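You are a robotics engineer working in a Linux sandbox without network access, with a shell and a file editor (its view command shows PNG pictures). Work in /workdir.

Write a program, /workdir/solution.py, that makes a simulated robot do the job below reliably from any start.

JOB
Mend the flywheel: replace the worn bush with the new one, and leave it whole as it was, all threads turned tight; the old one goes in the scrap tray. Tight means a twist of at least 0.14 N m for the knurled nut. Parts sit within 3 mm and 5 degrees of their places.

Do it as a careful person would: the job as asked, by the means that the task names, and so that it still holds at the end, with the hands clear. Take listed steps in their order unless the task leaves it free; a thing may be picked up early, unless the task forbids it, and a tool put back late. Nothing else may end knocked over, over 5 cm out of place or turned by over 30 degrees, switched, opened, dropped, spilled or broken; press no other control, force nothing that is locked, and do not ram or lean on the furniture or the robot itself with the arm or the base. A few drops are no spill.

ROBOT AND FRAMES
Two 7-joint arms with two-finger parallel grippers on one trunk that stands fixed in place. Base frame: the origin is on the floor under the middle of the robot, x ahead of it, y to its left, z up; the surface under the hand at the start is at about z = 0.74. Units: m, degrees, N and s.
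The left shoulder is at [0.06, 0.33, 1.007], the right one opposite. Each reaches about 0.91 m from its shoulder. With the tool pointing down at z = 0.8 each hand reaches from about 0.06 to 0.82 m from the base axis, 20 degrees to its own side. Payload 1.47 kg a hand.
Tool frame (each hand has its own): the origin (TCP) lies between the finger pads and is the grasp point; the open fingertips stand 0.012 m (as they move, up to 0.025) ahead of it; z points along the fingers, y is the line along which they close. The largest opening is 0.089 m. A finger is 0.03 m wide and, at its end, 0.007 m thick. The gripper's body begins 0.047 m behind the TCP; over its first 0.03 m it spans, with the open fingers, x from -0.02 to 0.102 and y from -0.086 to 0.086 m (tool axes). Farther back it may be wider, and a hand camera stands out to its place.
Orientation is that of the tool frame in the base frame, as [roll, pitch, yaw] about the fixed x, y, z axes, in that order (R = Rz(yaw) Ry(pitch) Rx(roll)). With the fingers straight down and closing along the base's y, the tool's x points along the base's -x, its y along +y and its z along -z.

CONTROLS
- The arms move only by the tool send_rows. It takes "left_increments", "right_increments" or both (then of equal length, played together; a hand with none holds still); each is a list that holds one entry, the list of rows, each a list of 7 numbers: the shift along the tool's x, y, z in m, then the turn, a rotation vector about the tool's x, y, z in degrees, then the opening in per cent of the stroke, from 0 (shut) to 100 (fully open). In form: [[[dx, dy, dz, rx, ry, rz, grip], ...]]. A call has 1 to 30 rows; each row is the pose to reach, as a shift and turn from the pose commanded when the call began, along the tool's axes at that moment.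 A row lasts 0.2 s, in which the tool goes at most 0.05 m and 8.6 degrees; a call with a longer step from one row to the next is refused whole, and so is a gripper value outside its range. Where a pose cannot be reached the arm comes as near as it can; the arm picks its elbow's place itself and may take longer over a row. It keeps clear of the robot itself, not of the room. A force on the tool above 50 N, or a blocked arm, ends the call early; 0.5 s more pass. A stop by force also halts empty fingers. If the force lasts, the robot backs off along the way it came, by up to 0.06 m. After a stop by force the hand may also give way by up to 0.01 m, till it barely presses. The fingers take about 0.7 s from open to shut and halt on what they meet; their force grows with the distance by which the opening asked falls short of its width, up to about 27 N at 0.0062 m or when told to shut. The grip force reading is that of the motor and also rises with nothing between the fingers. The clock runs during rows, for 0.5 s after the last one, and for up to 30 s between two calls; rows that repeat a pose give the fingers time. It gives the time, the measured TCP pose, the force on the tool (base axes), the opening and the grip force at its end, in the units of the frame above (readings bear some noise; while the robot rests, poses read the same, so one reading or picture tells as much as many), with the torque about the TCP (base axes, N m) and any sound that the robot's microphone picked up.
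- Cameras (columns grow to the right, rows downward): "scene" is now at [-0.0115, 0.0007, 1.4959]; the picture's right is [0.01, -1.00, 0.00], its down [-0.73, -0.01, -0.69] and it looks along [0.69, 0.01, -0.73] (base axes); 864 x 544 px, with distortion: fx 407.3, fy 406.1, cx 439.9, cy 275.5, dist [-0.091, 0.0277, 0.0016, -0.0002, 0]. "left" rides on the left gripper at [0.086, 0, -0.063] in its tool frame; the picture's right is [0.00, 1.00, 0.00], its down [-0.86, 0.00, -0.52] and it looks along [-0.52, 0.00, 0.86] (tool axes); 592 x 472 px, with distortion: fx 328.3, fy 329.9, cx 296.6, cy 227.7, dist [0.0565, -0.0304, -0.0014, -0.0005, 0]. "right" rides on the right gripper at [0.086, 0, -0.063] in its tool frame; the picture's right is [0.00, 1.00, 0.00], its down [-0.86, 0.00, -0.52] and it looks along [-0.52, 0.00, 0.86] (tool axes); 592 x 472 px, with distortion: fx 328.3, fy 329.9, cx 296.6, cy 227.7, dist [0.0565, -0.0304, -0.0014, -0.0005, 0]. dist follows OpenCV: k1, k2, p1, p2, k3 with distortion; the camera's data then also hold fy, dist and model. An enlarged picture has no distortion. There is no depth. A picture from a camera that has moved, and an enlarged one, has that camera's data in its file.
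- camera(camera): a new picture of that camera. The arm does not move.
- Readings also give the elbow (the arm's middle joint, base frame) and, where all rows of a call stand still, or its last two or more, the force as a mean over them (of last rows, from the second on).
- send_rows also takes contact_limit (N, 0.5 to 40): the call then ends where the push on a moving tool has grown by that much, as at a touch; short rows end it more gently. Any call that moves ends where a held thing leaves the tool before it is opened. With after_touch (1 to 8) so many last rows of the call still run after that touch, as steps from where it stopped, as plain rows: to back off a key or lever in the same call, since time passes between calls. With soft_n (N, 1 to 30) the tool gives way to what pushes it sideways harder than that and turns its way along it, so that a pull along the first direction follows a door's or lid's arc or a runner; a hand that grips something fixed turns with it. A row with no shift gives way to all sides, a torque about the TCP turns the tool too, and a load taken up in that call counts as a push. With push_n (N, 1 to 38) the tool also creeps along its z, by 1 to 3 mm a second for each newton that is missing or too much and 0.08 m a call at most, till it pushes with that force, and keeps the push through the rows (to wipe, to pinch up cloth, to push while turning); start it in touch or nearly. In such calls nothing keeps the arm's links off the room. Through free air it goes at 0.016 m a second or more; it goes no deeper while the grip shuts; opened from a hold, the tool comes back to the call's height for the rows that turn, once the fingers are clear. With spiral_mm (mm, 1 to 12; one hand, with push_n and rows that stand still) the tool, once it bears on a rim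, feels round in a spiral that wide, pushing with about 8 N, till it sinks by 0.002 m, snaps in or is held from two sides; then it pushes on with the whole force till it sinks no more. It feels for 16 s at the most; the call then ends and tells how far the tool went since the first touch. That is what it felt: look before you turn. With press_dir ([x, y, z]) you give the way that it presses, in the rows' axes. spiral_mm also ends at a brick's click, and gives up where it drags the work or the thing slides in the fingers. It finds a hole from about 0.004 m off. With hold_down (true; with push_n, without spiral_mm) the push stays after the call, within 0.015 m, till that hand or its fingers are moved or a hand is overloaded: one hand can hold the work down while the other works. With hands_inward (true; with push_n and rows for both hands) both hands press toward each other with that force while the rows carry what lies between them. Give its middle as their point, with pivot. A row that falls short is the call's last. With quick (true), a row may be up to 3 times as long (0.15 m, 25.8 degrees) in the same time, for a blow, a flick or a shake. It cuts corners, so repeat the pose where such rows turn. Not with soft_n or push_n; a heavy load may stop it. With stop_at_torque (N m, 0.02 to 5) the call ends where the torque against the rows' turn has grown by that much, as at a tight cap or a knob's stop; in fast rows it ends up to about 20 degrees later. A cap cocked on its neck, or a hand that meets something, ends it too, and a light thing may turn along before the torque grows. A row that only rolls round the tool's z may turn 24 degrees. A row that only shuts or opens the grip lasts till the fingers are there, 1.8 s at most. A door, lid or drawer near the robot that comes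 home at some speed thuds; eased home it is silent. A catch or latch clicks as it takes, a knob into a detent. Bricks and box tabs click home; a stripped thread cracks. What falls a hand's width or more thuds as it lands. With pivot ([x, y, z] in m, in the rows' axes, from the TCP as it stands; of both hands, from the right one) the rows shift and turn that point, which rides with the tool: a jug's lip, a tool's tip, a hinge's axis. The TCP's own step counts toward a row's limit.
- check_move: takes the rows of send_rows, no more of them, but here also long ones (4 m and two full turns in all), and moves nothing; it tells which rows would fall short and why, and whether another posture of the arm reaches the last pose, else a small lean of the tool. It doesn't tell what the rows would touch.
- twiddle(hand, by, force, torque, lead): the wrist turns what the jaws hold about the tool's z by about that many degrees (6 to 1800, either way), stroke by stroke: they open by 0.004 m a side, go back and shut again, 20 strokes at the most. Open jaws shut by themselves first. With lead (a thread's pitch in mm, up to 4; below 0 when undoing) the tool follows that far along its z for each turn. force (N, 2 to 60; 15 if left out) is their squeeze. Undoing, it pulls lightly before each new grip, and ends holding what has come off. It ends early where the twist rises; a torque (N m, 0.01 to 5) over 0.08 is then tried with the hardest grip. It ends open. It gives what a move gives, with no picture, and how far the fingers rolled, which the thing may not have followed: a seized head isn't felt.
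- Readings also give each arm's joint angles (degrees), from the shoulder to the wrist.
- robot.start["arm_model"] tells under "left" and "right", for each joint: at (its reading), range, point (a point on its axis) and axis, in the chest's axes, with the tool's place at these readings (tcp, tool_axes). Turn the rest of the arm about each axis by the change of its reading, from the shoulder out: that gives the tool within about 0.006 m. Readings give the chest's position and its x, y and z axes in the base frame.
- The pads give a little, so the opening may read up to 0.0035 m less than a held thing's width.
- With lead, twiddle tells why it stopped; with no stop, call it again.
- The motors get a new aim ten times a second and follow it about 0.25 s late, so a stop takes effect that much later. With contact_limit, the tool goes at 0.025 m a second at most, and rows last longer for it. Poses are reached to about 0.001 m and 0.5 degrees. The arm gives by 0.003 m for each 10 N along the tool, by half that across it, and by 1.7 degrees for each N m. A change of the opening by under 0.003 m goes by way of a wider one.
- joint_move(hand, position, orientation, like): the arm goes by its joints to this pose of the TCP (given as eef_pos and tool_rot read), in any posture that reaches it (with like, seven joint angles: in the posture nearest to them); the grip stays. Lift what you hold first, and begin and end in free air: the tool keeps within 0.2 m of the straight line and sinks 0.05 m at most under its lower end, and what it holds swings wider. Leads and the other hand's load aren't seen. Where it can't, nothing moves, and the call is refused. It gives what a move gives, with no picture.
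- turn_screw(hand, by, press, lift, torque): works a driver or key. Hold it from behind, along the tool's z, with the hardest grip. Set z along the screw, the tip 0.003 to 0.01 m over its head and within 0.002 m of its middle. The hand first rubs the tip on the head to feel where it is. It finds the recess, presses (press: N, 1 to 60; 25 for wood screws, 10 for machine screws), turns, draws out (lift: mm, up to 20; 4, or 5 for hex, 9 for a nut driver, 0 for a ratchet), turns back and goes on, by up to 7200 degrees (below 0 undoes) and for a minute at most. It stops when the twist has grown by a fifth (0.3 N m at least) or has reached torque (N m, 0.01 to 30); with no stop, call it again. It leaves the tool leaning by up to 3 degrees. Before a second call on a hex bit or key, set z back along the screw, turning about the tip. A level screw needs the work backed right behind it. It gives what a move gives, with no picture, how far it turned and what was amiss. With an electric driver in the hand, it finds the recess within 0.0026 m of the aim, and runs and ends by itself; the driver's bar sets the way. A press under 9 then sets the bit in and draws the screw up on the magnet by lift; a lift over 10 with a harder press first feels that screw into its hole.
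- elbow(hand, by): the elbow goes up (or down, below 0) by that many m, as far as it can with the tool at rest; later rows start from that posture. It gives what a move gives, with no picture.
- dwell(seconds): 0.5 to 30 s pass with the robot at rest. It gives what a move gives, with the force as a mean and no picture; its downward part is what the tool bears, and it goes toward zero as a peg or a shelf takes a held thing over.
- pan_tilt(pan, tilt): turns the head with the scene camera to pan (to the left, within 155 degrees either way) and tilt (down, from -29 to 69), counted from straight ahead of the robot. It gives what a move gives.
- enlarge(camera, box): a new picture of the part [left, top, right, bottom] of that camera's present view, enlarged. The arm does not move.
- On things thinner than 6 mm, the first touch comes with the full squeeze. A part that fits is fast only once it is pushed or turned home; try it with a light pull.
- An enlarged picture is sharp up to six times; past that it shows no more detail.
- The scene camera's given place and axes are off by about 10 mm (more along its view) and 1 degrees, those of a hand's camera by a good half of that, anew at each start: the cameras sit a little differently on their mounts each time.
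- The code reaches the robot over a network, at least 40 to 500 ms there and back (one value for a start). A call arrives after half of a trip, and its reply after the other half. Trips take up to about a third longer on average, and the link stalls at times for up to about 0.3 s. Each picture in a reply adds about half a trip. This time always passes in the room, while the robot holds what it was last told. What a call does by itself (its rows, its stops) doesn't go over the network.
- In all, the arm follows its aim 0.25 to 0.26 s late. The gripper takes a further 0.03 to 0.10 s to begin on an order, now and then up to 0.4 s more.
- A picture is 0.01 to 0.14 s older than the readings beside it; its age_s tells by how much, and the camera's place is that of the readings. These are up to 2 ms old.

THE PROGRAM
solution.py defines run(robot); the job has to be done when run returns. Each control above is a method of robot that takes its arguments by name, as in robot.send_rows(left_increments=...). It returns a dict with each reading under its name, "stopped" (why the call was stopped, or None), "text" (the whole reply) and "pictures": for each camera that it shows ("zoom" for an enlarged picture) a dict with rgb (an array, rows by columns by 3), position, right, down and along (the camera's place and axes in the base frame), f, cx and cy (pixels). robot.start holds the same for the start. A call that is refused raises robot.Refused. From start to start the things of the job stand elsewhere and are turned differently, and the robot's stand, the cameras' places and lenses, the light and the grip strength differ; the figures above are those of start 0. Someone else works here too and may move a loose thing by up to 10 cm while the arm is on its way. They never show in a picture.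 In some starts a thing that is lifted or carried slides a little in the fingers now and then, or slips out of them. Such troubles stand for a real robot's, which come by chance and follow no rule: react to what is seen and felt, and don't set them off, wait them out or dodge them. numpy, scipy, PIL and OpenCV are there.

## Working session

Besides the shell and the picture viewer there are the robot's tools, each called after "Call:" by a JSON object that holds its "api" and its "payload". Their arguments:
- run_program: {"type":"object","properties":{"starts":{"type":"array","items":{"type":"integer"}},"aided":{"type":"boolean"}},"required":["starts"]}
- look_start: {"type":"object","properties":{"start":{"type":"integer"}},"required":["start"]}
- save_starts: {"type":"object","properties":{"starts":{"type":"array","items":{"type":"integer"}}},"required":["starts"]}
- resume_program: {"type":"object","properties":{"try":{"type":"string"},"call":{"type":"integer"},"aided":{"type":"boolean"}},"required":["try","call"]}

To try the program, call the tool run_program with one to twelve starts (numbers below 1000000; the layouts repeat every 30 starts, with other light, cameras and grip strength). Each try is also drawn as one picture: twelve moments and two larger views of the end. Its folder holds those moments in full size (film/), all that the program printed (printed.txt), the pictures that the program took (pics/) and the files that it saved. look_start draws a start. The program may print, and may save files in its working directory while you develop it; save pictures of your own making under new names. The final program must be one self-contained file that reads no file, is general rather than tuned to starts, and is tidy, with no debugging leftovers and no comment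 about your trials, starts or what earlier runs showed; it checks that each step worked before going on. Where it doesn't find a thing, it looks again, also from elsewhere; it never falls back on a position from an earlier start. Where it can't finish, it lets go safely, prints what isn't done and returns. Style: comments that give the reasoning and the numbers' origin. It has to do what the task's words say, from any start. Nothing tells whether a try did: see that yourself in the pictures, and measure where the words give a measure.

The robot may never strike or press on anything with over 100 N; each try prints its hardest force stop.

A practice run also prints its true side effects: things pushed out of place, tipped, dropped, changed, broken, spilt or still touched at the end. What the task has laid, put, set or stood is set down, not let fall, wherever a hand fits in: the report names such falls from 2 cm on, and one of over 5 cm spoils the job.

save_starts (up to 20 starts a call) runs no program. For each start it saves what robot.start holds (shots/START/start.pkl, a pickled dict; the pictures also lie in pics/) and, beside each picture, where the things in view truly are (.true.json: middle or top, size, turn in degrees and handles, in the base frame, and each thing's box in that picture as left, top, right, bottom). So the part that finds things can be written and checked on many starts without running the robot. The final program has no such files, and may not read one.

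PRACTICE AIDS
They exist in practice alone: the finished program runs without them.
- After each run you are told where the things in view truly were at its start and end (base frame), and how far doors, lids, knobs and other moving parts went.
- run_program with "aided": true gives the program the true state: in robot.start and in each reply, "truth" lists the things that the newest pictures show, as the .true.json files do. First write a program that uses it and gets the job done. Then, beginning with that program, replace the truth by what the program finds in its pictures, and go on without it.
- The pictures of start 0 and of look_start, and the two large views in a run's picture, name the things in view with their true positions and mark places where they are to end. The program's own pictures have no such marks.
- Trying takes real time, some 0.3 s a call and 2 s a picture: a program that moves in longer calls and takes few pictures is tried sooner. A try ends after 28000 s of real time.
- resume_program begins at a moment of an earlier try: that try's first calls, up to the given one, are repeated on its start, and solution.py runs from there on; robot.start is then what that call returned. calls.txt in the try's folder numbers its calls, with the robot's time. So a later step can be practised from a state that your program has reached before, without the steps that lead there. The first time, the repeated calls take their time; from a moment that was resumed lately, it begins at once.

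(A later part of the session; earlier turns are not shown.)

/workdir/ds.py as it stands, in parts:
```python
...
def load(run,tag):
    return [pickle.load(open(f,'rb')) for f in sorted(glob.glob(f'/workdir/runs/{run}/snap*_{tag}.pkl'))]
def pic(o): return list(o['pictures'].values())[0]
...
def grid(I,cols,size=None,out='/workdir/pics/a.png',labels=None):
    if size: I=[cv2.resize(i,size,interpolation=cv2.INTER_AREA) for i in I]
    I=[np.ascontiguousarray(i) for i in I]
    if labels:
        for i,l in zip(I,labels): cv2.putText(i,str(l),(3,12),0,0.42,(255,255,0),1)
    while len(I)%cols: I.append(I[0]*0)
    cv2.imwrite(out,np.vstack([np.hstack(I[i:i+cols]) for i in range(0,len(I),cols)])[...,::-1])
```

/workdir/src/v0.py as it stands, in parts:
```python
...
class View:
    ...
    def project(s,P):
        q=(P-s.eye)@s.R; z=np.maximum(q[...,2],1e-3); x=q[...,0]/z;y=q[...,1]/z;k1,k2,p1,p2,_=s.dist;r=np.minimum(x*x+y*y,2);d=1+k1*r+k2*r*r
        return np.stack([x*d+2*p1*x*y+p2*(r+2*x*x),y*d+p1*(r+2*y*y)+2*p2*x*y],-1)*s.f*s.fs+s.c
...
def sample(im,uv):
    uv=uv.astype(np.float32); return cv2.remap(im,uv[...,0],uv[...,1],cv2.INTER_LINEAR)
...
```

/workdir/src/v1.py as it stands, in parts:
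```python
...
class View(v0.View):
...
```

View /workdir/pics/a.png

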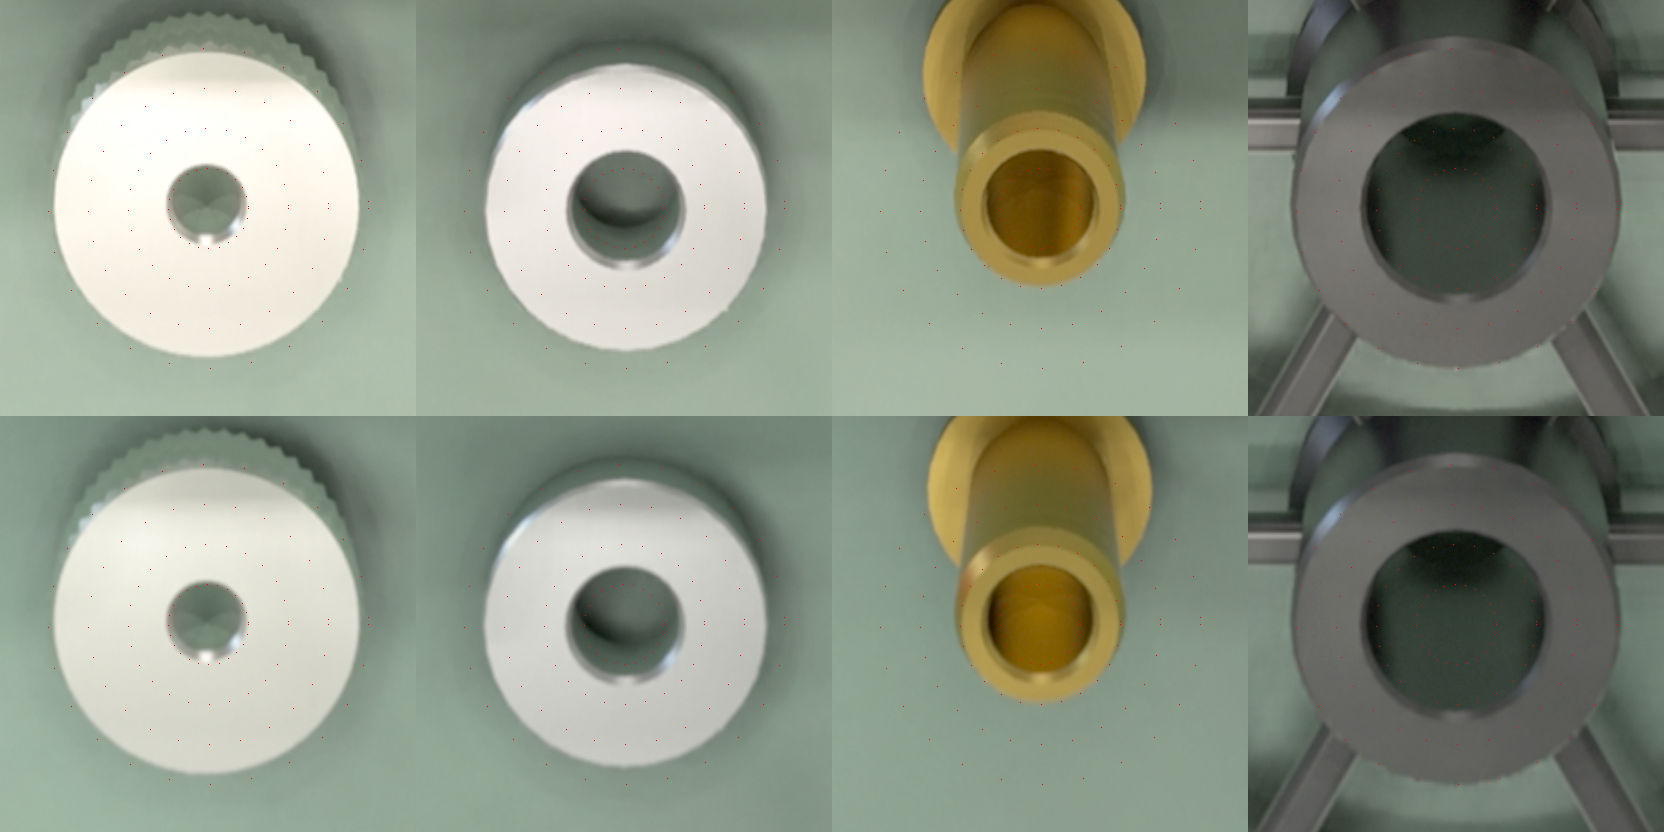

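```bash
cd /workdir && ls && ls runs | head -60 && cat src/v0.py && cat src/v1.py
```

```text
cal.pkl
ds.py
explore1.py
explore2.py
lib0.py
mont.py
pics
runs
shots
slips.sh
solution.py
src
start0
t2.py
t_cal.py
tab.py
002_start1
004_start1
005_start1
006_start1
007_start1
008_start1
009_start1
010_start1
011_start16
011_start2
011_start22
011_start29
011_start3
011_start4
011_start5
011_start8
012_start29
013_start29
014_start29
015_start5
016_start12
016_start15
016_start19
016_start23
016_start26
016_start4
017_start16
017_start22
017_start25
017_start27
017_start3
017_start31
017_start32
017_start34
017_start43
017_start48
017_start59
017_start8
018_start4
import numpy as np, cv2
from scipy.optimize import least_squares
from scipy.spatial.transform import Rotation as Rot
MM=0.001
UP=np.array([0,0,1.])
def unit(v): return v/np.maximum(np.linalg.norm(v,axis=-1,keepdims=True),1e-12)
def across(axis):
    e=unit(np.cross(axis,[0,1,0] if abs(axis[1])<0.9 else [1,0,0])); return e,np.cross(axis,e)
def tip(gap): return np.interp(gap,[0,.02,.036,.044,.055,.07,.089],[.025,.0252,.0244,.0238,.0219,.0187,.0124])
class Shape:
    def __init__(s,tubes,bore,circles,rim=None):
        s.tubes=np.array(tubes)*MM; s.bore=bore*MM; s.circles=np.array(circles)*MM; s.rim=None if rim is None else np.array(rim)*MM
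    def outline(s,foot,axis,eye,step=2*MM):
        e1,e2=across(axis); P=[];T=[];L=[]
        def circle(r,h,step=step):
            t=np.linspace(0,2*np.pi,max(16,int(2*np.pi*r/step)),endpoint=False)[:,None]
            return foot+h*axis+r*(np.cos(t)*e1+np.sin(t)*e2),np.cos(t)*e2-np.sin(t)*e1
        for r,h in s.circles:
            p,t=circle(r,h);P.append(p);T.append(t)
        d=eye-foot; d=d-(d@axis)*axis; dist=np.linalg.norm(d); d=unit(d)
        for r,h0,h1 in s.tubes:
            k=min(r/dist,1); h=np.arange(h0+step/2,h1,step)[:,None]
            for sg in(-1,1):
                P.append(foot+h*axis+r*(k*d+sg*np.sqrt(1-k*k)*np.cross(axis,d)));T.append(0*h+axis)
        if s.rim is not None:
            r,h,th=s.rim; p,t=circle(r,h,2*step); v=eye-p; v=v-np.sum(v*t,1,keepdims=True)*t; k=th/np.linalg.norm(v,axis=1,keepdims=True); v=unit(v)
            for sg in(-1,1): P.append(p+th*(k*v+sg*np.sqrt(1-k*k)*np.cross(t,v)));T.append(t)
        L=np.concatenate([np.full(len(p),i) for i,p in enumerate(P)])
        P=np.vstack(P);T=np.vstack(T); ok=~s.hides(P,foot,axis,eye)
        return P[ok],T[ok],L[ok]
    def hides(s,P,foot,axis,eye):
        Q=P[:,None]-foot+unit(eye-P)[:,None]*(np.geomspace(1,70,28)*MM)[:,None]
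        h=Q@axis; r=np.sqrt(np.maximum(np.sum(Q*Q,-1)-h*h,0)); ins=np.zeros(h.shape,bool)
        for R,h0,h1 in s.tubes: ins|=(r<R-0.2*MM)&(r>s.bore+0.3*MM)&(h>h0-1e-9)&(h<h1)
        if s.rim is not None: ins|=np.hypot(r-s.rim[0],h-s.rim[1])<s.rim[2]-0.5*MM
        return ins.any(1)
class View:
    def __init__(s,pic,tool=None):
        s.rgb=pic['rgb']; s.p0=np.array(pic['position'],float); s.R0=np.column_stack([pic['right'],pic['down'],pic['along']]).astype(float)
        s.f=np.array([pic['f'],pic.get('fy',pic['f'])]); s.c=np.array([pic['cx'],pic['cy']]); s.dist=np.array(pic.get('dist',np.zeros(5)),float); s.tool=tool; s.correct(np.zeros(6)); s._e={}
    def correct(s,fix):
        s.eye=s.p0+s.R0@fix[:3]; s.R=s.R0@Rot.from_rotvec(fix[3:6]).as_matrix(); s.fs=1+(fix[6] if len(fix)>6 else 0); return s
    def project(s,P):
        q=(P-s.eye)@s.R; z=np.maximum(q[...,2],1e-3); x=q[...,0]/z;y=q[...,1]/z;k1,k2,p1,p2,_=s.dist;r=np.minimum(x*x+y*y,2);d=1+k1*r+k2*r*r
        return np.stack([x*d+2*p1*x*y+p2*(r+2*x*x),y*d+p1*(r+2*y*y)+2*p2*x*y],-1)*s.f*s.fs+s.c
    def scale(s,p): return s.f[0]/((p-s.eye)@s.R[:,2])
    def sees(s,P):
        uv=s.project(P); ok=np.all((uv>2)&(uv<np.array(s.rgb.shape[1::-1])-3),-1)
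        if s.tool is not None:
            p,R,gap=s.tool; a=(P-p)@R; d=(s.eye-p)@R-a; t=tip(gap)
            for sg in(-1,1):
              for lo,hi in(([-.016,gap/2-.0003,-.1],[.016,gap/2+.009,t+.001]),([-.017,gap/2+.001,-.1],[.017,gap/2+.03,t-.035])):
                m=np.array([1,sg,1]); t0=(np.array(lo)*m-a)/d;t1=(np.array(hi)*m-a)/d
                ok&=np.maximum(np.minimum(t0,t1).max(-1),0)>np.maximum(t0,t1).min(-1)
        return ok
    def grads(s,sig):
        im=cv2.GaussianBlur(np.sqrt(s.rgb.astype(np.float32)+4),(0,0),sig)
        return [cv2.Sobel(im,-1,*d,ksize=3)*(sig/8) for d in((1,0),(0,1))]
    def edges(s,sig):
        sig=max(1.,round(sig*2)/2)
        if sig not in s._e:
            gx,gy=s.grads(sig); s._e[sig]=np.dstack([(gx*gx-gy*gy).sum(2),2*(gx*gy).sum(2),(gx*gx+gy*gy).sum(2)])
        return s._e[sig]
    def outline(s,shape,foot,axis,step=2*MM):
        P,T,L=shape.outline(foot,axis,s.eye,step); ok=s.sees(P); P=P[ok];T=T[ok]
        t=unit(s.project(P+1e-4*T)-s.project(P)); s.L=L[ok]
        return P,np.c_[t[:,1],-t[:,0]]
def sample(im,uv):
    uv=uv.astype(np.float32); return cv2.remap(im,uv[...,0],uv[...,1],cv2.INTER_LINEAR)
G0=0.25
def agree(E,n):
    return (E[...,0]*(n[:,0]**2-n[:,1]**2)+E[...,1]*2*n[:,0]*n[:,1])/(E[...,2]+G0**2)
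def score(v,shape,foot,axis,shifts=np.zeros((1,3)),blur=0.6*MM):
    P,n=v.outline(shape,foot,axis)
    if len(P)<12: return np.zeros(len(shifts))
    return agree(sample(v.edges(blur*v.scale(foot)),v.project(P+shifts[:,None])),n).mean(1)
def lattice(r,step,rz=0):
    g=[np.arange(-int(a/step),int(a/step)+1)*step for a in(r,r,rz)]; return np.stack(np.meshgrid(*g),-1).reshape(-1,3)
def match(v,shape,foot,axis,reach):
    P,n=v.outline(shape,foot,axis); sc=v.scale(foot); k=max(2.,reach*sc); o=np.linspace(-k,k,21); uv=v.project(P)
    E=sample(v.edges(0.3*MM*sc),uv[None]+o[:,None,None]*n)
    g=np.sqrt(np.maximum(E[...,2]+E[...,0]*(n[:,0]**2-n[:,1]**2)+E[...,1]*2*n[:,0]*n[:,1],0)/2)
    a,b,c=g[:-2],g[1:-1],g[2:]; w=np.where((b>a)&(b>=c),np.maximum(agree(E,n)[1:-1],0),0)*np.exp(-(o[1:-1,None]/k)**2)
    i=(w*np.sqrt(b)).argmax(0); j=np.arange(len(P)); a,b,c=a[i,j],b[i,j],c[i,j]
    off=o[i+1]+0.5*(a-c)/np.minimum(a-2*b+c,-1e-9)*(o[1]-o[0]); w=w[i,j]; off=np.where(w>0,off,0)
    v.off=off/sc
    return P,n,uv+off[:,None]*n,np.sqrt(w)/max(1.,0.3*MM*sc)
def refine(views,shape,foot,axis,free,reaches=(2,1.2,0.8)):
    free=np.array(free,float); x0=foot.copy();a0=axis.copy()
    for reach in reaches:
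        M=[(v,)+match(v,shape,foot,axis,reach*MM) for v in views]; e=np.array(across(axis))
        def pose(x): R=Rot.from_rotvec(np.radians(x[3:])@e).as_matrix(); return foot+x[:3]*MM,R
        def res(x):
            c,R=pose(x)
            r=np.concatenate([np.sum((v.project((P-foot)@R.T+c)-uv)*n,1)*w for v,P,n,uv,w in M])
            r=np.sign(r)*np.sqrt(np.log1p((r/0.5)**2))
            return np.r_[r,np.r_[(c-x0)/MM,np.degrees(e@(R@axis-a0))]/free]
        foot,R=pose(least_squares(res,np.zeros(5),method='lm',max_nfev=60).x); axis=R@axis
    return foot,axis,np.mean([score(v,shape,foot,axis)[0] for v in views])
NUT=Shape([(9,0,6),(19.7,6,16)],4.5,[(19.6,16),(5,16),(19.7,6),(9,0),(5,0)])
RING=Shape([(18,0,8)],6.8,[(17.8,8),(7.3,8),(18,0),(7.3,0)])
BUSH=Shape([(17.5,0,4),(11,4,35)],6.8,[(17.5,0),(17.5,4),(11,35),(7.5,35),(7.5,0)])
WHEEL=Shape([(26,0,6),(21.5,6,32)],12,[(21,32),(12.5,32)],(60,12,7))
def draw(v,shape,foot,axis,im=None,z=1):
    if im is None: im=cv2.resize(v.rgb,None,fx=z,fy=z,interpolation=cv2.INTER_CUBIC)
    for u in v.project(v.outline(shape,foot,axis)[0]): cv2.circle(im,tuple(np.round((u+.5)*z-.5).astype(int)),1,(255,0,255),-1)
    return im
import numpy as np, cv2
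from scipy.optimize import least_squares
from scipy.spatial.transform import Rotation as Rot
from v0 import MM,UP,unit,tip,sample,agree,lattice
import v0
def turn(axis,deg): return Rot.from_rotvec(np.radians(deg)*np.asarray(axis,float)).as_matrix()
class Shape:
    def __init__(s,tubes,bore,circles,spokes=None,rim=None):
        s.tubes=np.array(tubes)*MM; s.bore=bore*MM; s.circles=np.array(circles)*MM; s.spokes=None if spokes is None else np.array(spokes)*MM;s.rim=None if rim is None else np.array(rim)*MM
    def outline(s,eye,step=2*MM):
        "in the part's own frame"
        P=[];T=[]
        for r,h in s.circles:
            t=np.linspace(0,2*np.pi,max(20,int(2*np.pi*r/step)),endpoint=False)
            P.append(np.c_[r*np.cos(t),r*np.sin(t),0*t+h]);T.append(np.c_[-np.sin(t),np.cos(t),0*t])
        rods=[(r,np.zeros(3),UP,h0,h1) for r,h0,h1 in s.tubes]
        if s.spokes is not None:
            r,h,r0,r1=s.spokes
            rods+=[(r,h*UP,turn(UP,60*k)[:,0],r0,r1) for k in range(6)]
        for r,o,ax,h0,h1 in rods:
            d=eye-o; d=d-(d@ax)*ax; k=min(r/np.linalg.norm(d),1); d=unit(d); h=np.arange(h0+step/2,h1,step)[:,None]
            for sg in(-1,1):
                P.append(o+h*ax+r*(k*d+sg*np.sqrt(1-k*k)*np.cross(ax,d)));T.append(0*h+ax*sg)
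        L=np.concatenate([np.full(len(p),i) for i,p in enumerate(P)])
        P=np.vstack(P);T=np.vstack(T)
        Q=P[:,None]+unit(eye-P)[:,None]*(np.geomspace(1.5,70,28)*MM)[:,None]
        h=Q[...,2]; r=np.hypot(Q[...,0],Q[...,1]); ins=np.zeros(h.shape,bool)
        for R,h0,h1 in s.tubes: ins|=(r<R-0.2*MM)&(r>s.bore+0.3*MM)&(h>h0)&(h<h1)
        if s.rim is not None: ins|=np.hypot(r-s.rim[0],h-s.rim[1])<s.rim[2]+0.5*MM
        ok=~ins.any(1)
        return P[ok],T[ok],L[ok]
class View(v0.View):
    def outline(s,shape,foot,R,step=2*MM):
        P,T,L=shape.outline((s.eye-foot)@R,step); P=P@R.T+foot; T=T@R.T; ok=s.sees(P); P=P[ok];T=T[ok]
        t=unit(s.project(P+1e-4*T)-s.project(P)); s.L=L[ok]
        return P,np.c_[t[:,1],-t[:,0]]
score=v0.score; match=v0.match; draw=v0.draw
def refine(views,shape,foot,R,free,reaches=(2,1.2,0.8)):
    free=np.array(free,float); x0=foot.copy();R0=R.copy()
    for reach in reaches:
        J=[];r=[]
        for v in views:
            P,n,uv,w=match(v,shape,foot,R,reach*MM); u0=v.project(P)
            D=[e*MM for e in np.eye(3)]+[np.cross(e,P-foot)*np.radians(1) for e in np.eye(3)]
            J.append(np.stack([np.sum((v.project(P+0.1*d)-u0)*n,1)*10*w for d in D],1)); r.append(np.sum((uv-u0)*n,1)*w)
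        J=np.vstack(J);r=np.concatenate(r); x=np.zeros(6); gone=np.r_[(foot-x0)/MM,Rot.from_matrix(R@R0.T).as_rotvec(degrees=True)]
        for it in range(8):
            w=1/(0.25+(r-J@x)**2)
            x=np.linalg.solve(J.T@(J*w[:,None])+np.diag(free**-2),J.T@(w*r)-gone/free**2)
        foot=foot+x[:3]*MM; R=Rot.from_rotvec(x[3:],degrees=True).as_matrix()@R
    return foot,R,np.mean([score(v,shape,foot,R)[0] for v in views])
I3=np.eye(3)
NUT=Shape([(9,0,6),(19.7,6,16)],4.5,[(19.6,16),(5,16),(19.7,6),(9,0),(5,0)])
RING=Shape([(18,0,8)],6.8,[(17.8,8),(7.5,8),(18,0),(7.3,0)])
BUSH=Shape([(17.5,0,4),(11,4,35)],6.8,[(17.5,0),(17.5,4),(11,34),(7.3,35),(7.5,0)])
WHEEL=Shape([(26,0,3),(21.5,3,32)],12,[(21,31.5),(12,32),(26,0),(26,3)],(3,13,27,52),(60,13,7))
WHOLE=Shape([(21.7,51,80),(18,80,88),(19.7,94,104)],0,[(19.4,104),(4.6,104)],(3.2,61,27,52),(60,61,7))
```

```bash
cd /workdir && cat lib0.py && cat explore2.py && cat t_cal.py && cat ds.py && cat t2.py
```

```text
import numpy as np, cv2, pickle
from scipy.spatial.transform import Rotation as Rot
def Rrpy(r): return Rot.from_euler('xyz', r, degrees=True).as_matrix()
def Rz(a): return Rot.from_euler('z', a, degrees=True).as_matrix()
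def Ry(a): return Rot.from_euler('y', a, degrees=True).as_matrix()
def Rx(a): return Rot.from_euler('x', a, degrees=True).as_matrix()
DOWN=np.diag([-1.,1,-1])
def down(yaw=0,pitch=0): return Rz(yaw)@DOWN@Ry(pitch)
class Arm:
    def __init__(s,robot,side):
        s.r=robot; s.side=side; s.take(robot.start); s.sync(); s.g=100 if s.gap>0.085 else (0 if s.last[side+'_gripper_force']>8 else s.gap/0.089*100)
    def take(s,o):
        s.last=o; k=s.side
        s.p=np.array(o[k+'_eef_pos']); s.R=Rrpy(o[k+'_tool_rot']); s.gap=o[k+'_finger_gap']; s.F=np.array(o[k+'_wrist_force']); return o
    def sync(s): s.cp=s.p.copy(); s.cR=s.R.copy()
    def show(s,tag=''):
        o=s.last;k=s.side
        extra=[l for l in o['text'].split('\n') if not l.startswith(('left_','right_','chest','head','t:','right joints allow','left joints allow'))]
        print(tag,'t',o['t'],s.p,o[k+'_tool_rot'],'F',s.F,'M',o[k+'_moment'],'gap',s.gap,o[k+'_gripper_force'],[e[:110] for e in extra])
    def rows(s,poses,**kw):
        rows=[]
        for p,R,g in poses:
            rows.append([*map(float,s.cR.T@(np.array(p)-s.cp)),*map(float,Rot.from_matrix(s.cR.T@R).as_rotvec(degrees=True)),float(g)])
        o=s.take(s.r.send_rows(**{s.side+'_increments':[rows]},**kw))
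        s.g=poses[-1][2]
        if o['stopped'] or kw: s.sync()
        else: s.cp=np.array(poses[-1][0],float); s.cR=poses[-1][1]
        return o
    def go(s,p=None,R=None,g=None,step=0.04,ang=8,hold=0,**kw):
        p=s.cp if p is None else np.array(p,float); R=s.cR if R is None else R; g=s.g if g is None else g
        rv=Rot.from_matrix(s.cR.T@R).as_rotvec()
        n=int(max(1,np.ceil(np.linalg.norm(p-s.cp)/step),np.ceil(np.degrees(np.linalg.norm(rv))/ang)))
        P=[(s.cp+(p-s.cp)*i/n,s.cR@Rot.from_rotvec(rv*i/n).as_matrix(),g) for i in range(1,n+1)]+[(p,R,g)]*hold
        for i in range(0,len(P),30):
            o=s.rows(P[i:i+30],**kw)
            if o['stopped']: break
        return o
    def grip(s,w): return s.go(g=max(0,min(100,w/0.089*100)))
N=[0]
def snap(robot,cam,box=None,tag=''):
    o=robot.camera(camera=cam) if box is None else robot.enlarge(camera=cam,box=[int(b) for b in box])
    N[0]+=1
    pickle.dump(o,open(f'snap{N[0]:02d}_{tag}.pkl','wb'))
    return o
def proj(c,P):
    P=np.atleast_2d(P)-c['position']; x=P@c['right']/(P@c['along']); y=P@c['down']/(P@c['along'])
    if c.get('dist') is not None:
        k1,k2,p1,p2,k3=c['dist']; r=x*x+y*y; d=1+k1*r+k2*r*r+k3*r**3
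        x,y=x*d+2*p1*x*y+p2*(r+2*x*x),y*d+p1*(r+2*y*y)+2*p2*x*y
    return np.c_[c['cx']+c['f']*x,c['cy']+c.get('fy',c['f'])*y]
def things(o):
    t=o['truth']
    return t
def find(o,name):
    t=o['truth']
    if isinstance(t,dict): t=t.get('things',t)
    for x in t:
        if x['name']==name: return x
def T(o):
    for n in ['knurled nut','clutch ring','spoked wheel','worn bush','new bush']:
        t=find(o,n)
        if t: print('   ',n,t['centre'],t['yaw'],t['tilt'],t['foot_top_z'],end=';')
    print()
import numpy as np, cv2, pickle
from scipy.spatial.transform import Rotation as Rot
def Rrpy(r): return Rot.from_euler('xyz', r, degrees=True).as_matrix()
def Rz(a): return Rot.from_euler('z', a, degrees=True).as_matrix()
def Ry(a): return Rot.from_euler('y', a, degrees=True).as_matrix()
def Rx(a): return Rot.from_euler('x', a, degrees=True).as_matrix()
DOWN=np.diag([-1.,1,-1])
def down(yaw=0,pitch=0): return Rz(yaw)@DOWN@Ry(pitch)
class Arm:
    def __init__(s,robot,side):
        s.r=robot; s.side=side; s.take(robot.start); s.sync(); s.g=100 if s.gap>0.085 else (0 if s.last[side+'_gripper_force']>8 else s.gap/0.089*100)
    def take(s,o):
        s.last=o; k=s.side
        s.p=np.array(o[k+'_eef_pos']); s.R=Rrpy(o[k+'_tool_rot']); s.gap=o[k+'_finger_gap']; s.F=np.array(o[k+'_wrist_force']); return o
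    def sync(s): s.cp=s.p.copy(); s.cR=s.R.copy()
    def show(s,tag=''):
        o=s.last;k=s.side
        extra=[l for l in o['text'].split('\n') if not l.startswith(('left_','right_','chest','head','t:','right joints allow','left joints allow'))]
        print(tag,'t',o['t'],s.p,o[k+'_tool_rot'],'F',s.F,'M',o[k+'_moment'],'gap',s.gap,o[k+'_gripper_force'],[e[:110] for e in extra])
    def rows(s,poses,**kw):
        rows=[]
        for p,R,g in poses:
            rows.append([*map(float,s.cR.T@(np.array(p)-s.cp)),*map(float,Rot.from_matrix(s.cR.T@R).as_rotvec(degrees=True)),float(g)])
        o=s.take(s.r.send_rows(**{s.side+'_increments':[rows]},**kw))
        s.g=poses[-1][2]
        if o['stopped'] or kw: s.sync()
        else: s.cp=np.array(poses[-1][0],float); s.cR=poses[-1][1]
        return o
    def go(s,p=None,R=None,g=None,step=0.04,ang=8,hold=0,**kw):
        p=s.cp if p is None else np.array(p,float); R=s.cR if R is None else R; g=s.g if g is None else g
        rv=Rot.from_matrix(s.cR.T@R).as_rotvec()
        n=int(max(1,np.ceil(np.linalg.norm(p-s.cp)/step),np.ceil(np.degrees(np.linalg.norm(rv))/ang)))
        P=[(s.cp+(p-s.cp)*i/n,s.cR@Rot.from_rotvec(rv*i/n).as_matrix(),g) for i in range(1,n+1)]+[(p,R,g)]*hold
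        for i in range(0,len(P),30):
            o=s.rows(P[i:i+30],**kw)
            if o['stopped']: break
        return o
    def grip(s,w): return s.go(g=max(0,min(100,w/0.089*100)))
N=[0]
def snap(robot,cam,box=None,tag=''):
    o=robot.camera(camera=cam) if box is None else robot.enlarge(camera=cam,box=[int(b) for b in box])
    N[0]+=1
    pickle.dump(o,open(f'snap{N[0]:02d}_{tag}.pkl','wb'))
    return o
def proj(c,P):
    P=np.atleast_2d(P)-c['position']; x=P@c['right']/(P@c['along']); y=P@c['down']/(P@c['along'])
    if c.get('dist') is not None:
        k1,k2,p1,p2,k3=c['dist']; r=x*x+y*y; d=1+k1*r+k2*r*r+k3*r**3
        x,y=x*d+2*p1*x*y+p2*(r+2*x*x),y*d+p1*(r+2*y*y)+2*p2*x*y
    return np.c_[c['cx']+c['f']*x,c['cy']+c.get('fy',c['f'])*y]
def things(o):
    t=o['truth']
    return t
def find(o,name):
    t=o['truth']
    if isinstance(t,dict): t=t.get('things',t)
    for x in t:
        if x['name']==name: return x
def T(o):
    for n in ['knurled nut','clutch ring','spoked wheel','worn bush','new bush']:
        t=find(o,n)
        if t: print('   ',n,t['centre'],t['yaw'],t['tilt'],t['foot_top_z'],end=';')
    print()
class Lost(Exception): pass
def run(robot):
    R=Arm(robot,'right'); L=Arm(robot,'left')
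    log=open('log.txt','w')
    import builtins
    def P(*a): builtins.print(*a,file=log); log.flush()
    K={}
    def look(cam,box=None,tag=''):
        o=snap(robot,cam,box,tag)
        for t in o['truth']:
            if t['name'] in ('knurled nut','clutch ring','spoked wheel','worn bush','new bush','scrap tray','flywheel leaflet'):
                n=t['name']
                if n not in K or np.linalg.norm(np.subtract(K[n]['centre'],t['centre']))>0.0015 or K[n]['tilt']!=t['tilt']: P('  ',tag,R.last['t'],n,t['centre'],t['yaw'],t['tilt'],'rel',np.round(np.array(t['centre'])-R.p,4),t['size'] if n not in K else '')
                K[n]=t
        return o
    def go(*a,**k):
        R.sync(); k.setdefault('hold',0 if 'contact_limit' in k else 2)
        if len(a)==1 and 'R' not in k: k['R']=down(R.last['right_tool_rot'][2]-180)
        o=R.go(*a,**k)
        ex=[l for l in o['text'].split('\n') if not l.startswith(('left_','right_','chest','head','t:','right joints allow')) and 'as much as was asked' not in l]
        if ex:
            P('!!',o['t'],R.p,R.gap,o['stopped'],ex)
            if o['stopped'] and 'as much' not in o['stopped']:
                look('right',tag='lost'); robot.dwell(seconds=2); look('right',tag='lost'); look('scene',tag='lost'); raise Lost
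        return o
    def unwind():
        q=R.last['right_joint angles']; yaw=(R.last['right_tool_rot'][2]+360)%360-180
        if yaw>40 or (yaw>-40 and q[6]>0): yaw-=360
        for y in np.linspace(yaw,0,4)[1:]: go(R=down(y))
    L.go([0.25,0.45,1.1]); go([0.25,-0.45,1.1])
    c=look('scene',tag='survey')['pictures']['scene']; u,v=proj(c,[0.58,-0.03,0.74])[0]; look('scene',[u-180,v-113,u+180,v+113],'surveyz')
    w=np.array(K['spoked wheel']['centre'])
    def W(z,dx=0,dy=0): return [w[0]+dx,w[1]+dy,z]
    Z=[148,130,444,366]; ZH=[148,190,444,426]
    R.take(robot.joint_move(hand='right',position=[0.5,-0.2,1.05],orientation=[180,0,180],like=[20,0,0,90,0,90,-160]))
    go(W(0.97,-0.08)); look('right',tag='cal')
    for (dx,dy,z,yaw) in [(-0.03,0.0,0.93,0),(-0.04,0.07,0.9,0),(0,-0.07,0.9,0),(0,0,0.856,0),(0,0,0.856,-90),(0,0,0.93,-90),(0,0,0.93,-179),(0,0,0.856,-179)]:
        go(W(max(z,0.89),dx,dy),down(yaw)); go(W(z,dx,dy),hold=2); look('right',tag='cal')
    go(W(0.856),down(-90)); go(W(0.856),down(0),g=70,hold=2)
    def pick(n,z,wd,tag):
        for k in range(3):
            p=K[n]['centre']; go([p[0],p[1],0.89],down(0),g=wd/0.089*100); go([p[0],p[1],z+0.055],hold=1); look('right',tag=tag+'hover')
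            if np.linalg.norm(np.subtract(p,K[n]['centre']))<0.002: break
        look('right',Z,tag=tag+'hoverz')
        go([p[0],p[1],z],step=0.01,hold=2); R.grip(0); P('grip',n,R.last['t'],R.gap,R.last['right_gripper_force'])
        if R.gap<0.01: look('right',tag='miss'); go(g=wd/0.089*100,hold=3); go([p[0],p[1],0.89]); look('scene',tag='miss'); return pick(n,z,wd,tag)
        go([p[0],p[1],0.89],step=0.008); look('right',ZH,tag=tag+'heldz')
    def put(p,z,wd,tag):
        go([p[0],p[1],0.89],step=0.025); look('right',tag=tag+'held'); go([p[0],p[1],z+0.015],step=0.02); go([p[0],p[1],z-0.01],step=0.0015,contact_limit=4); P('put',tag,R.last['t'],R.p); R.grip(wd); go([p[0],p[1],0.89]); look('right',tag=tag+'put')
    def fit(n,z,wd,tag,f=5):
        go(W(0.89),step=0.025,hold=2); look('right',ZH,tag=tag+'heldz'); d=np.array(K[n]['centre'])-R.p
        go(W(0.888,-d[0],-d[1]),hold=1); go(W(z-0.008,-d[0],-d[1]),step=0.003,contact_limit=f); P('fit',tag,R.last['t'],R.p,z)
        if wd: R.grip(wd); go(W(0.89)); look('right',tag=tag+'on')
    try:
        def roll(a,g,dz=0,st=24,**k):
            n=int(np.ceil(abs(a)/st)); o=R.take(robot.send_rows(right_increments=[[[0,0,dz*i/n,0,0,a*i/n,g] for i in range(1,n+1)]],**k)); R.sync(); R.g=g; return o
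        def S(t): P(t,R.last['t'],np.round((R.p-W(0))*1000,1).tolist(),R.last['right_tool_rot'],R.F,R.last['right_moment'],R.gap,R.last['right_joint angles'][6],(R.last['stopped'] or '')[:60])
        for i in range(10):
            roll(288,62); z=0.856+min(i*0.001,0.008); go(W(z),hold=0); R.grip(0); S('grip')
            try: roll(-288,0,-0.001)
            except robot.Refused as e: P(e); roll(-288,0)
            S('turned')
            if i>=6:
                o=go(R.p+[0,0,0.005],step=0.001,contact_limit=4); S('pull')
                if not o['stopped']: break
            R.grip(0.055)
        R.g=0; go(W(0.89),step=0.008); look('right',ZH,tag='nutheldz')
        put([w[0]-0.24,w[1]-0.08],0.767,0.06,'nut')
        pick('clutch ring',0.8455,0.055,'ringsp'); put([w[0]-0.24,w[1]-0.0],0.765,0.055,'ring')
        pick('spoked wheel',0.829,0.065,'wheelsp'); put([w[0]-0.26,w[1]+0.13],0.781,0.065,'wheel')
        pick('worn bush',0.822,0.045,'wornsp'); put(K['scrap tray']['centre'],0.783,0.04,'worn')
        pick('new bush',0.778,0.05,'new'); fit('new bush',0.822,0.045,'new')
        pick('spoked wheel',0.781,0.065,'wheel'); fit('spoked wheel',0.829,0.065,'wheel',9)
        pick('clutch ring',0.7655,0.06,'ring'); fit('clutch ring',0.8455,0.055,'ring')
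        pick('knurled nut',0.767,0.065,'nut'); fit('knurled nut',0.8627,0,'nut')
        z=R.p[2]
        for i in range(10):
            o=roll(288,0,0.001,24 if i<7 else 10,stop_at_torque=0.2); S('turned')
            if o['stopped']: R.take(robot.dwell(seconds=1)); S('rest'); R.grip(0.055); break
            R.grip(0.055); roll(-288,62); z-=0.001; go(W(z),hold=0); R.grip(0)
        R.g=70; go(W(0.9)); look('right',tag='end'); P(K['knurled nut'],K['spoked wheel'])
    except Lost: print('lost')
import sys; sys.path.insert(0,'src')
from v1 import *; from ds import *
import json
CAM=np.array([0.086,0,-0.063]); MOUNT=[None]
def mk(o,gap):
    p=pic(o); Rc=np.column_stack([p['right'],p['down'],p['along']]); R=Rc@MOUNT[0].T
    return View(p,(p['position']-R@CAM,R,gap))
def setrun(run):
    j=json.load(open(f'runs/{run}/pics/000_right.json')); Rc=np.column_stack([j['right'],j['down'],j['along']]); MOUNT[0]=np.diag([-1.,1,-1])@Rc
def calib(V,w,nf=6,S=WHOLE):
    w=np.r_[w[:2],0.74]; M=[]; R0=turn(UP,30)
    for v in V:
        sh=lattice(0.015,0.001,0.008); s=score(v,S,w,R0,sh,0.8*MM); d=sh[s.argmax()]
        M.append((v,)+refine([v],S,w+d,R0,[9,9,9,1,1,2])[:2])
    x=np.zeros(nf+6)
    def place(x,P):
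        lo=(P[:,2]<0.08)[:,None]
        return P@turn(UP,30+np.degrees(x[nf+2])).T+w+np.r_[x[nf:nf+2],0]+lo*x[nf+3:nf+6]
    for it in range(3):
        MM_=[]
        for v,f,R in M:
            if it: f,R=w+np.r_[x[nf:nf+2],0],turn(UP,30+np.degrees(x[nf+2]))
            P,n,uv,wt=match(v,S,f,R,1.0*MM); MM_.append((v,(P-f)@R,n,uv,wt,v.L))
        def res(x):
            for v in V: v.correct(x[:nf])
            return np.concatenate([np.sum((v.project(place(x,P))-uv)*n,1)*wt for v,P,n,uv,wt,_ in MM_])
        r0=res(x); J=np.stack([(res(x+1e-4*e)-r0)/1e-4 for e in np.eye(len(x))],1); d=0*x
        for k in range(12):
            ww=1/((0.25 if it or k>3 else 1e4)+(r0+J@d)**2); d=-np.linalg.solve(J.T@(J*ww[:,None]),J.T@(ww*r0))
        x=x+d; rr=res(x)
    st=[(L,np.sum((uv-v.project(place(x,P)))*n,1)/v.scale(w+P)/MM,wt) for v,P,n,uv,wt,L in MM_]
    return x,np.median(abs(rr)),[np.concatenate(a) for a in zip(*st)]
if __name__=='__main__':
    np.set_printoptions(precision=2,suppress=True,linewidth=200); C={}; ST=[]
    for run in RUNS[:int(sys.argv[1])]:
        setrun(run); O=load(run,'cal'); w=np.array(truth(O[0],'knurled nut')['centre']); V=[mk(o,0.089) for o in O]
        x7,m7,_=calib(V,w,7); V=[mk(o,0.089) for o in O]
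        x,m,st=calib(V,w); ST.append(st); C[run]=x; print(run,x*1000,round(m,3),'f',round(x7[6]*1000,1))
    pickle.dump(C,open('cal.pkl','wb'))
    L,o,w=[np.concatenate(a) for a in zip(*ST)]
    print([(int(l),round(float(np.median(o[(L==l)&(w>0.3)])),2),round(float(np.mean(w[L==l])),2)) for l in np.unique(L)])
import pickle,glob,numpy as np,cv2
def load(run,tag):
    return [pickle.load(open(f,'rb')) for f in sorted(glob.glob(f'/workdir/runs/{run}/snap*_{tag}.pkl'))]
def pic(o): return list(o['pictures'].values())[0]
def truth(o,n):
    for t in o.get('truth',[]):
        if t['name']==n: return t
RUNS=[d.split('/')[-1] for d in sorted(glob.glob('/workdir/runs/01[4-7]_*'))]
def grid(I,cols,size=None,out='/workdir/pics/a.png',labels=None):
    if size: I=[cv2.resize(i,size,interpolation=cv2.INTER_AREA) for i in I]
    I=[np.ascontiguousarray(i) for i in I]
    if labels:
        for i,l in zip(I,labels): cv2.putText(i,str(l),(3,12),0,0.42,(255,255,0),1)
    while len(I)%cols: I.append(I[0]*0)
    cv2.imwrite(out,np.vstack([np.hstack(I[i:i+cols]) for i in range(0,len(I),cols)])[...,::-1])
from t_cal import *
C=pickle.load(open('cal.pkl','rb')); np.set_printoptions(precision=2,suppress=True,linewidth=200)
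X=np.array(list(C.values()))*1000; print(X.mean(0),X.std(0))
for run in RUNS[:3]:
    setrun(run); O=load(run,'cal'); w=np.array(truth(O[0],'knurled nut')['centre']); x=C[run]; f0=np.r_[w[:2]+x[6:8],.74]
    out=[]
    for o in O:
        v=mk(o,0.089).correct(x[:6]); f,R,q=refine([v],WHOLE,f0,turn(UP,30),[9,9,.01,.01,.01,2]); out.append(np.r_[(f-f0)[:2]*1000,q])
    print(np.array(out).T)
# mean rectified picture of parts, on their top planes
def rect(v,c,r=0.026,k=8):
    g=np.arange(-r,r,MM/k); X,Y=np.meshgrid(g,g); return sample(v.rgb,v.project(c+np.stack([Y,X,0*X],-1)))
I=[]
for run in ['017_start31','016_start12']:
  setrun(run); x=C[run]
  for tag,n,S,H,gap in [('nuthoverz','knurled nut',NUT,16,.065),('ringhoverz','clutch ring',RING,8,.06),('newhoverz','new bush',BUSH,35,.05),('wheelhoverz','spoked wheel',WHEEL,32,.065)]:
    o=load(run,tag)[0]; v=mk(o,gap).correct(x[:6]); t=np.array(truth(o,n)['centre']); f0=np.r_[t[:2],.74]
    f,R,q=refine([v],S,f0,turn(UP,30),[9,9,.01,.01,.01,2]); print(tag,(f-f0)*1000,q)
    im=(255*(rect(v,f+H*MM*UP)/255)**.6).astype(np.uint8)
    for r in (5,10,15,20):
        for a in np.arange(0,6.28,0.26): im[int(208+8*r*np.sin(a)+.5),int(208+8*r*np.cos(a)+.5)]=(255,0,0)
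    I.append(im)
grid(I,4)
```

View /workdir/start0/pics/000_scene.png

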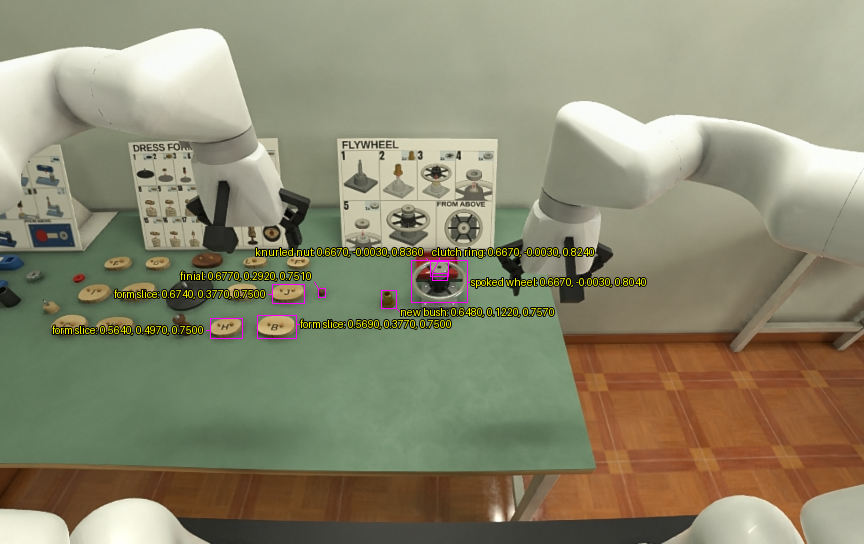

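```bash
cd /workdir && cat > t3.py <<'E'
import sys; sys.path.insert(0,'src')
from v1 import *; from ds import *
I=[]
for s in range(30):
    o=pickle.load(open(f'shots/{s}/start.pkl','rb')); v=View(o['pictures']['scene'])
    x=np.arange(0.95,0.3,-0.0025); y=np.arange(0.35,-0.45,-0.0025); Y,X=np.meshgrid(y,x)
    I.append(sample(v.rgb,v.project(np.stack([X,Y,0*X+0.75],-1))))
grid(I,6,labels=list(range(30)))
E
python t3.py; cp pics/a.png pics/layouts.png; cat > t4.py <<'E'
from ds import *
I=[];L=[]
for t in ['surveyz','nuthover','nuthoverz','nutheldz','ringsphover','ringheldz','wheelsphover','wheelheld','wheelheldz','wornsphover','wornheld','wornput','newhover','newheldz','newon','wheelhover','wheelon','ringon','end']:
    o=load('017_start31',t)[-1]; I.append(pic(o)['rgb']); L.append(t)
grid(I,5,(380,303),labels=L)
E
python t4.py
```

```text
(no output)
```

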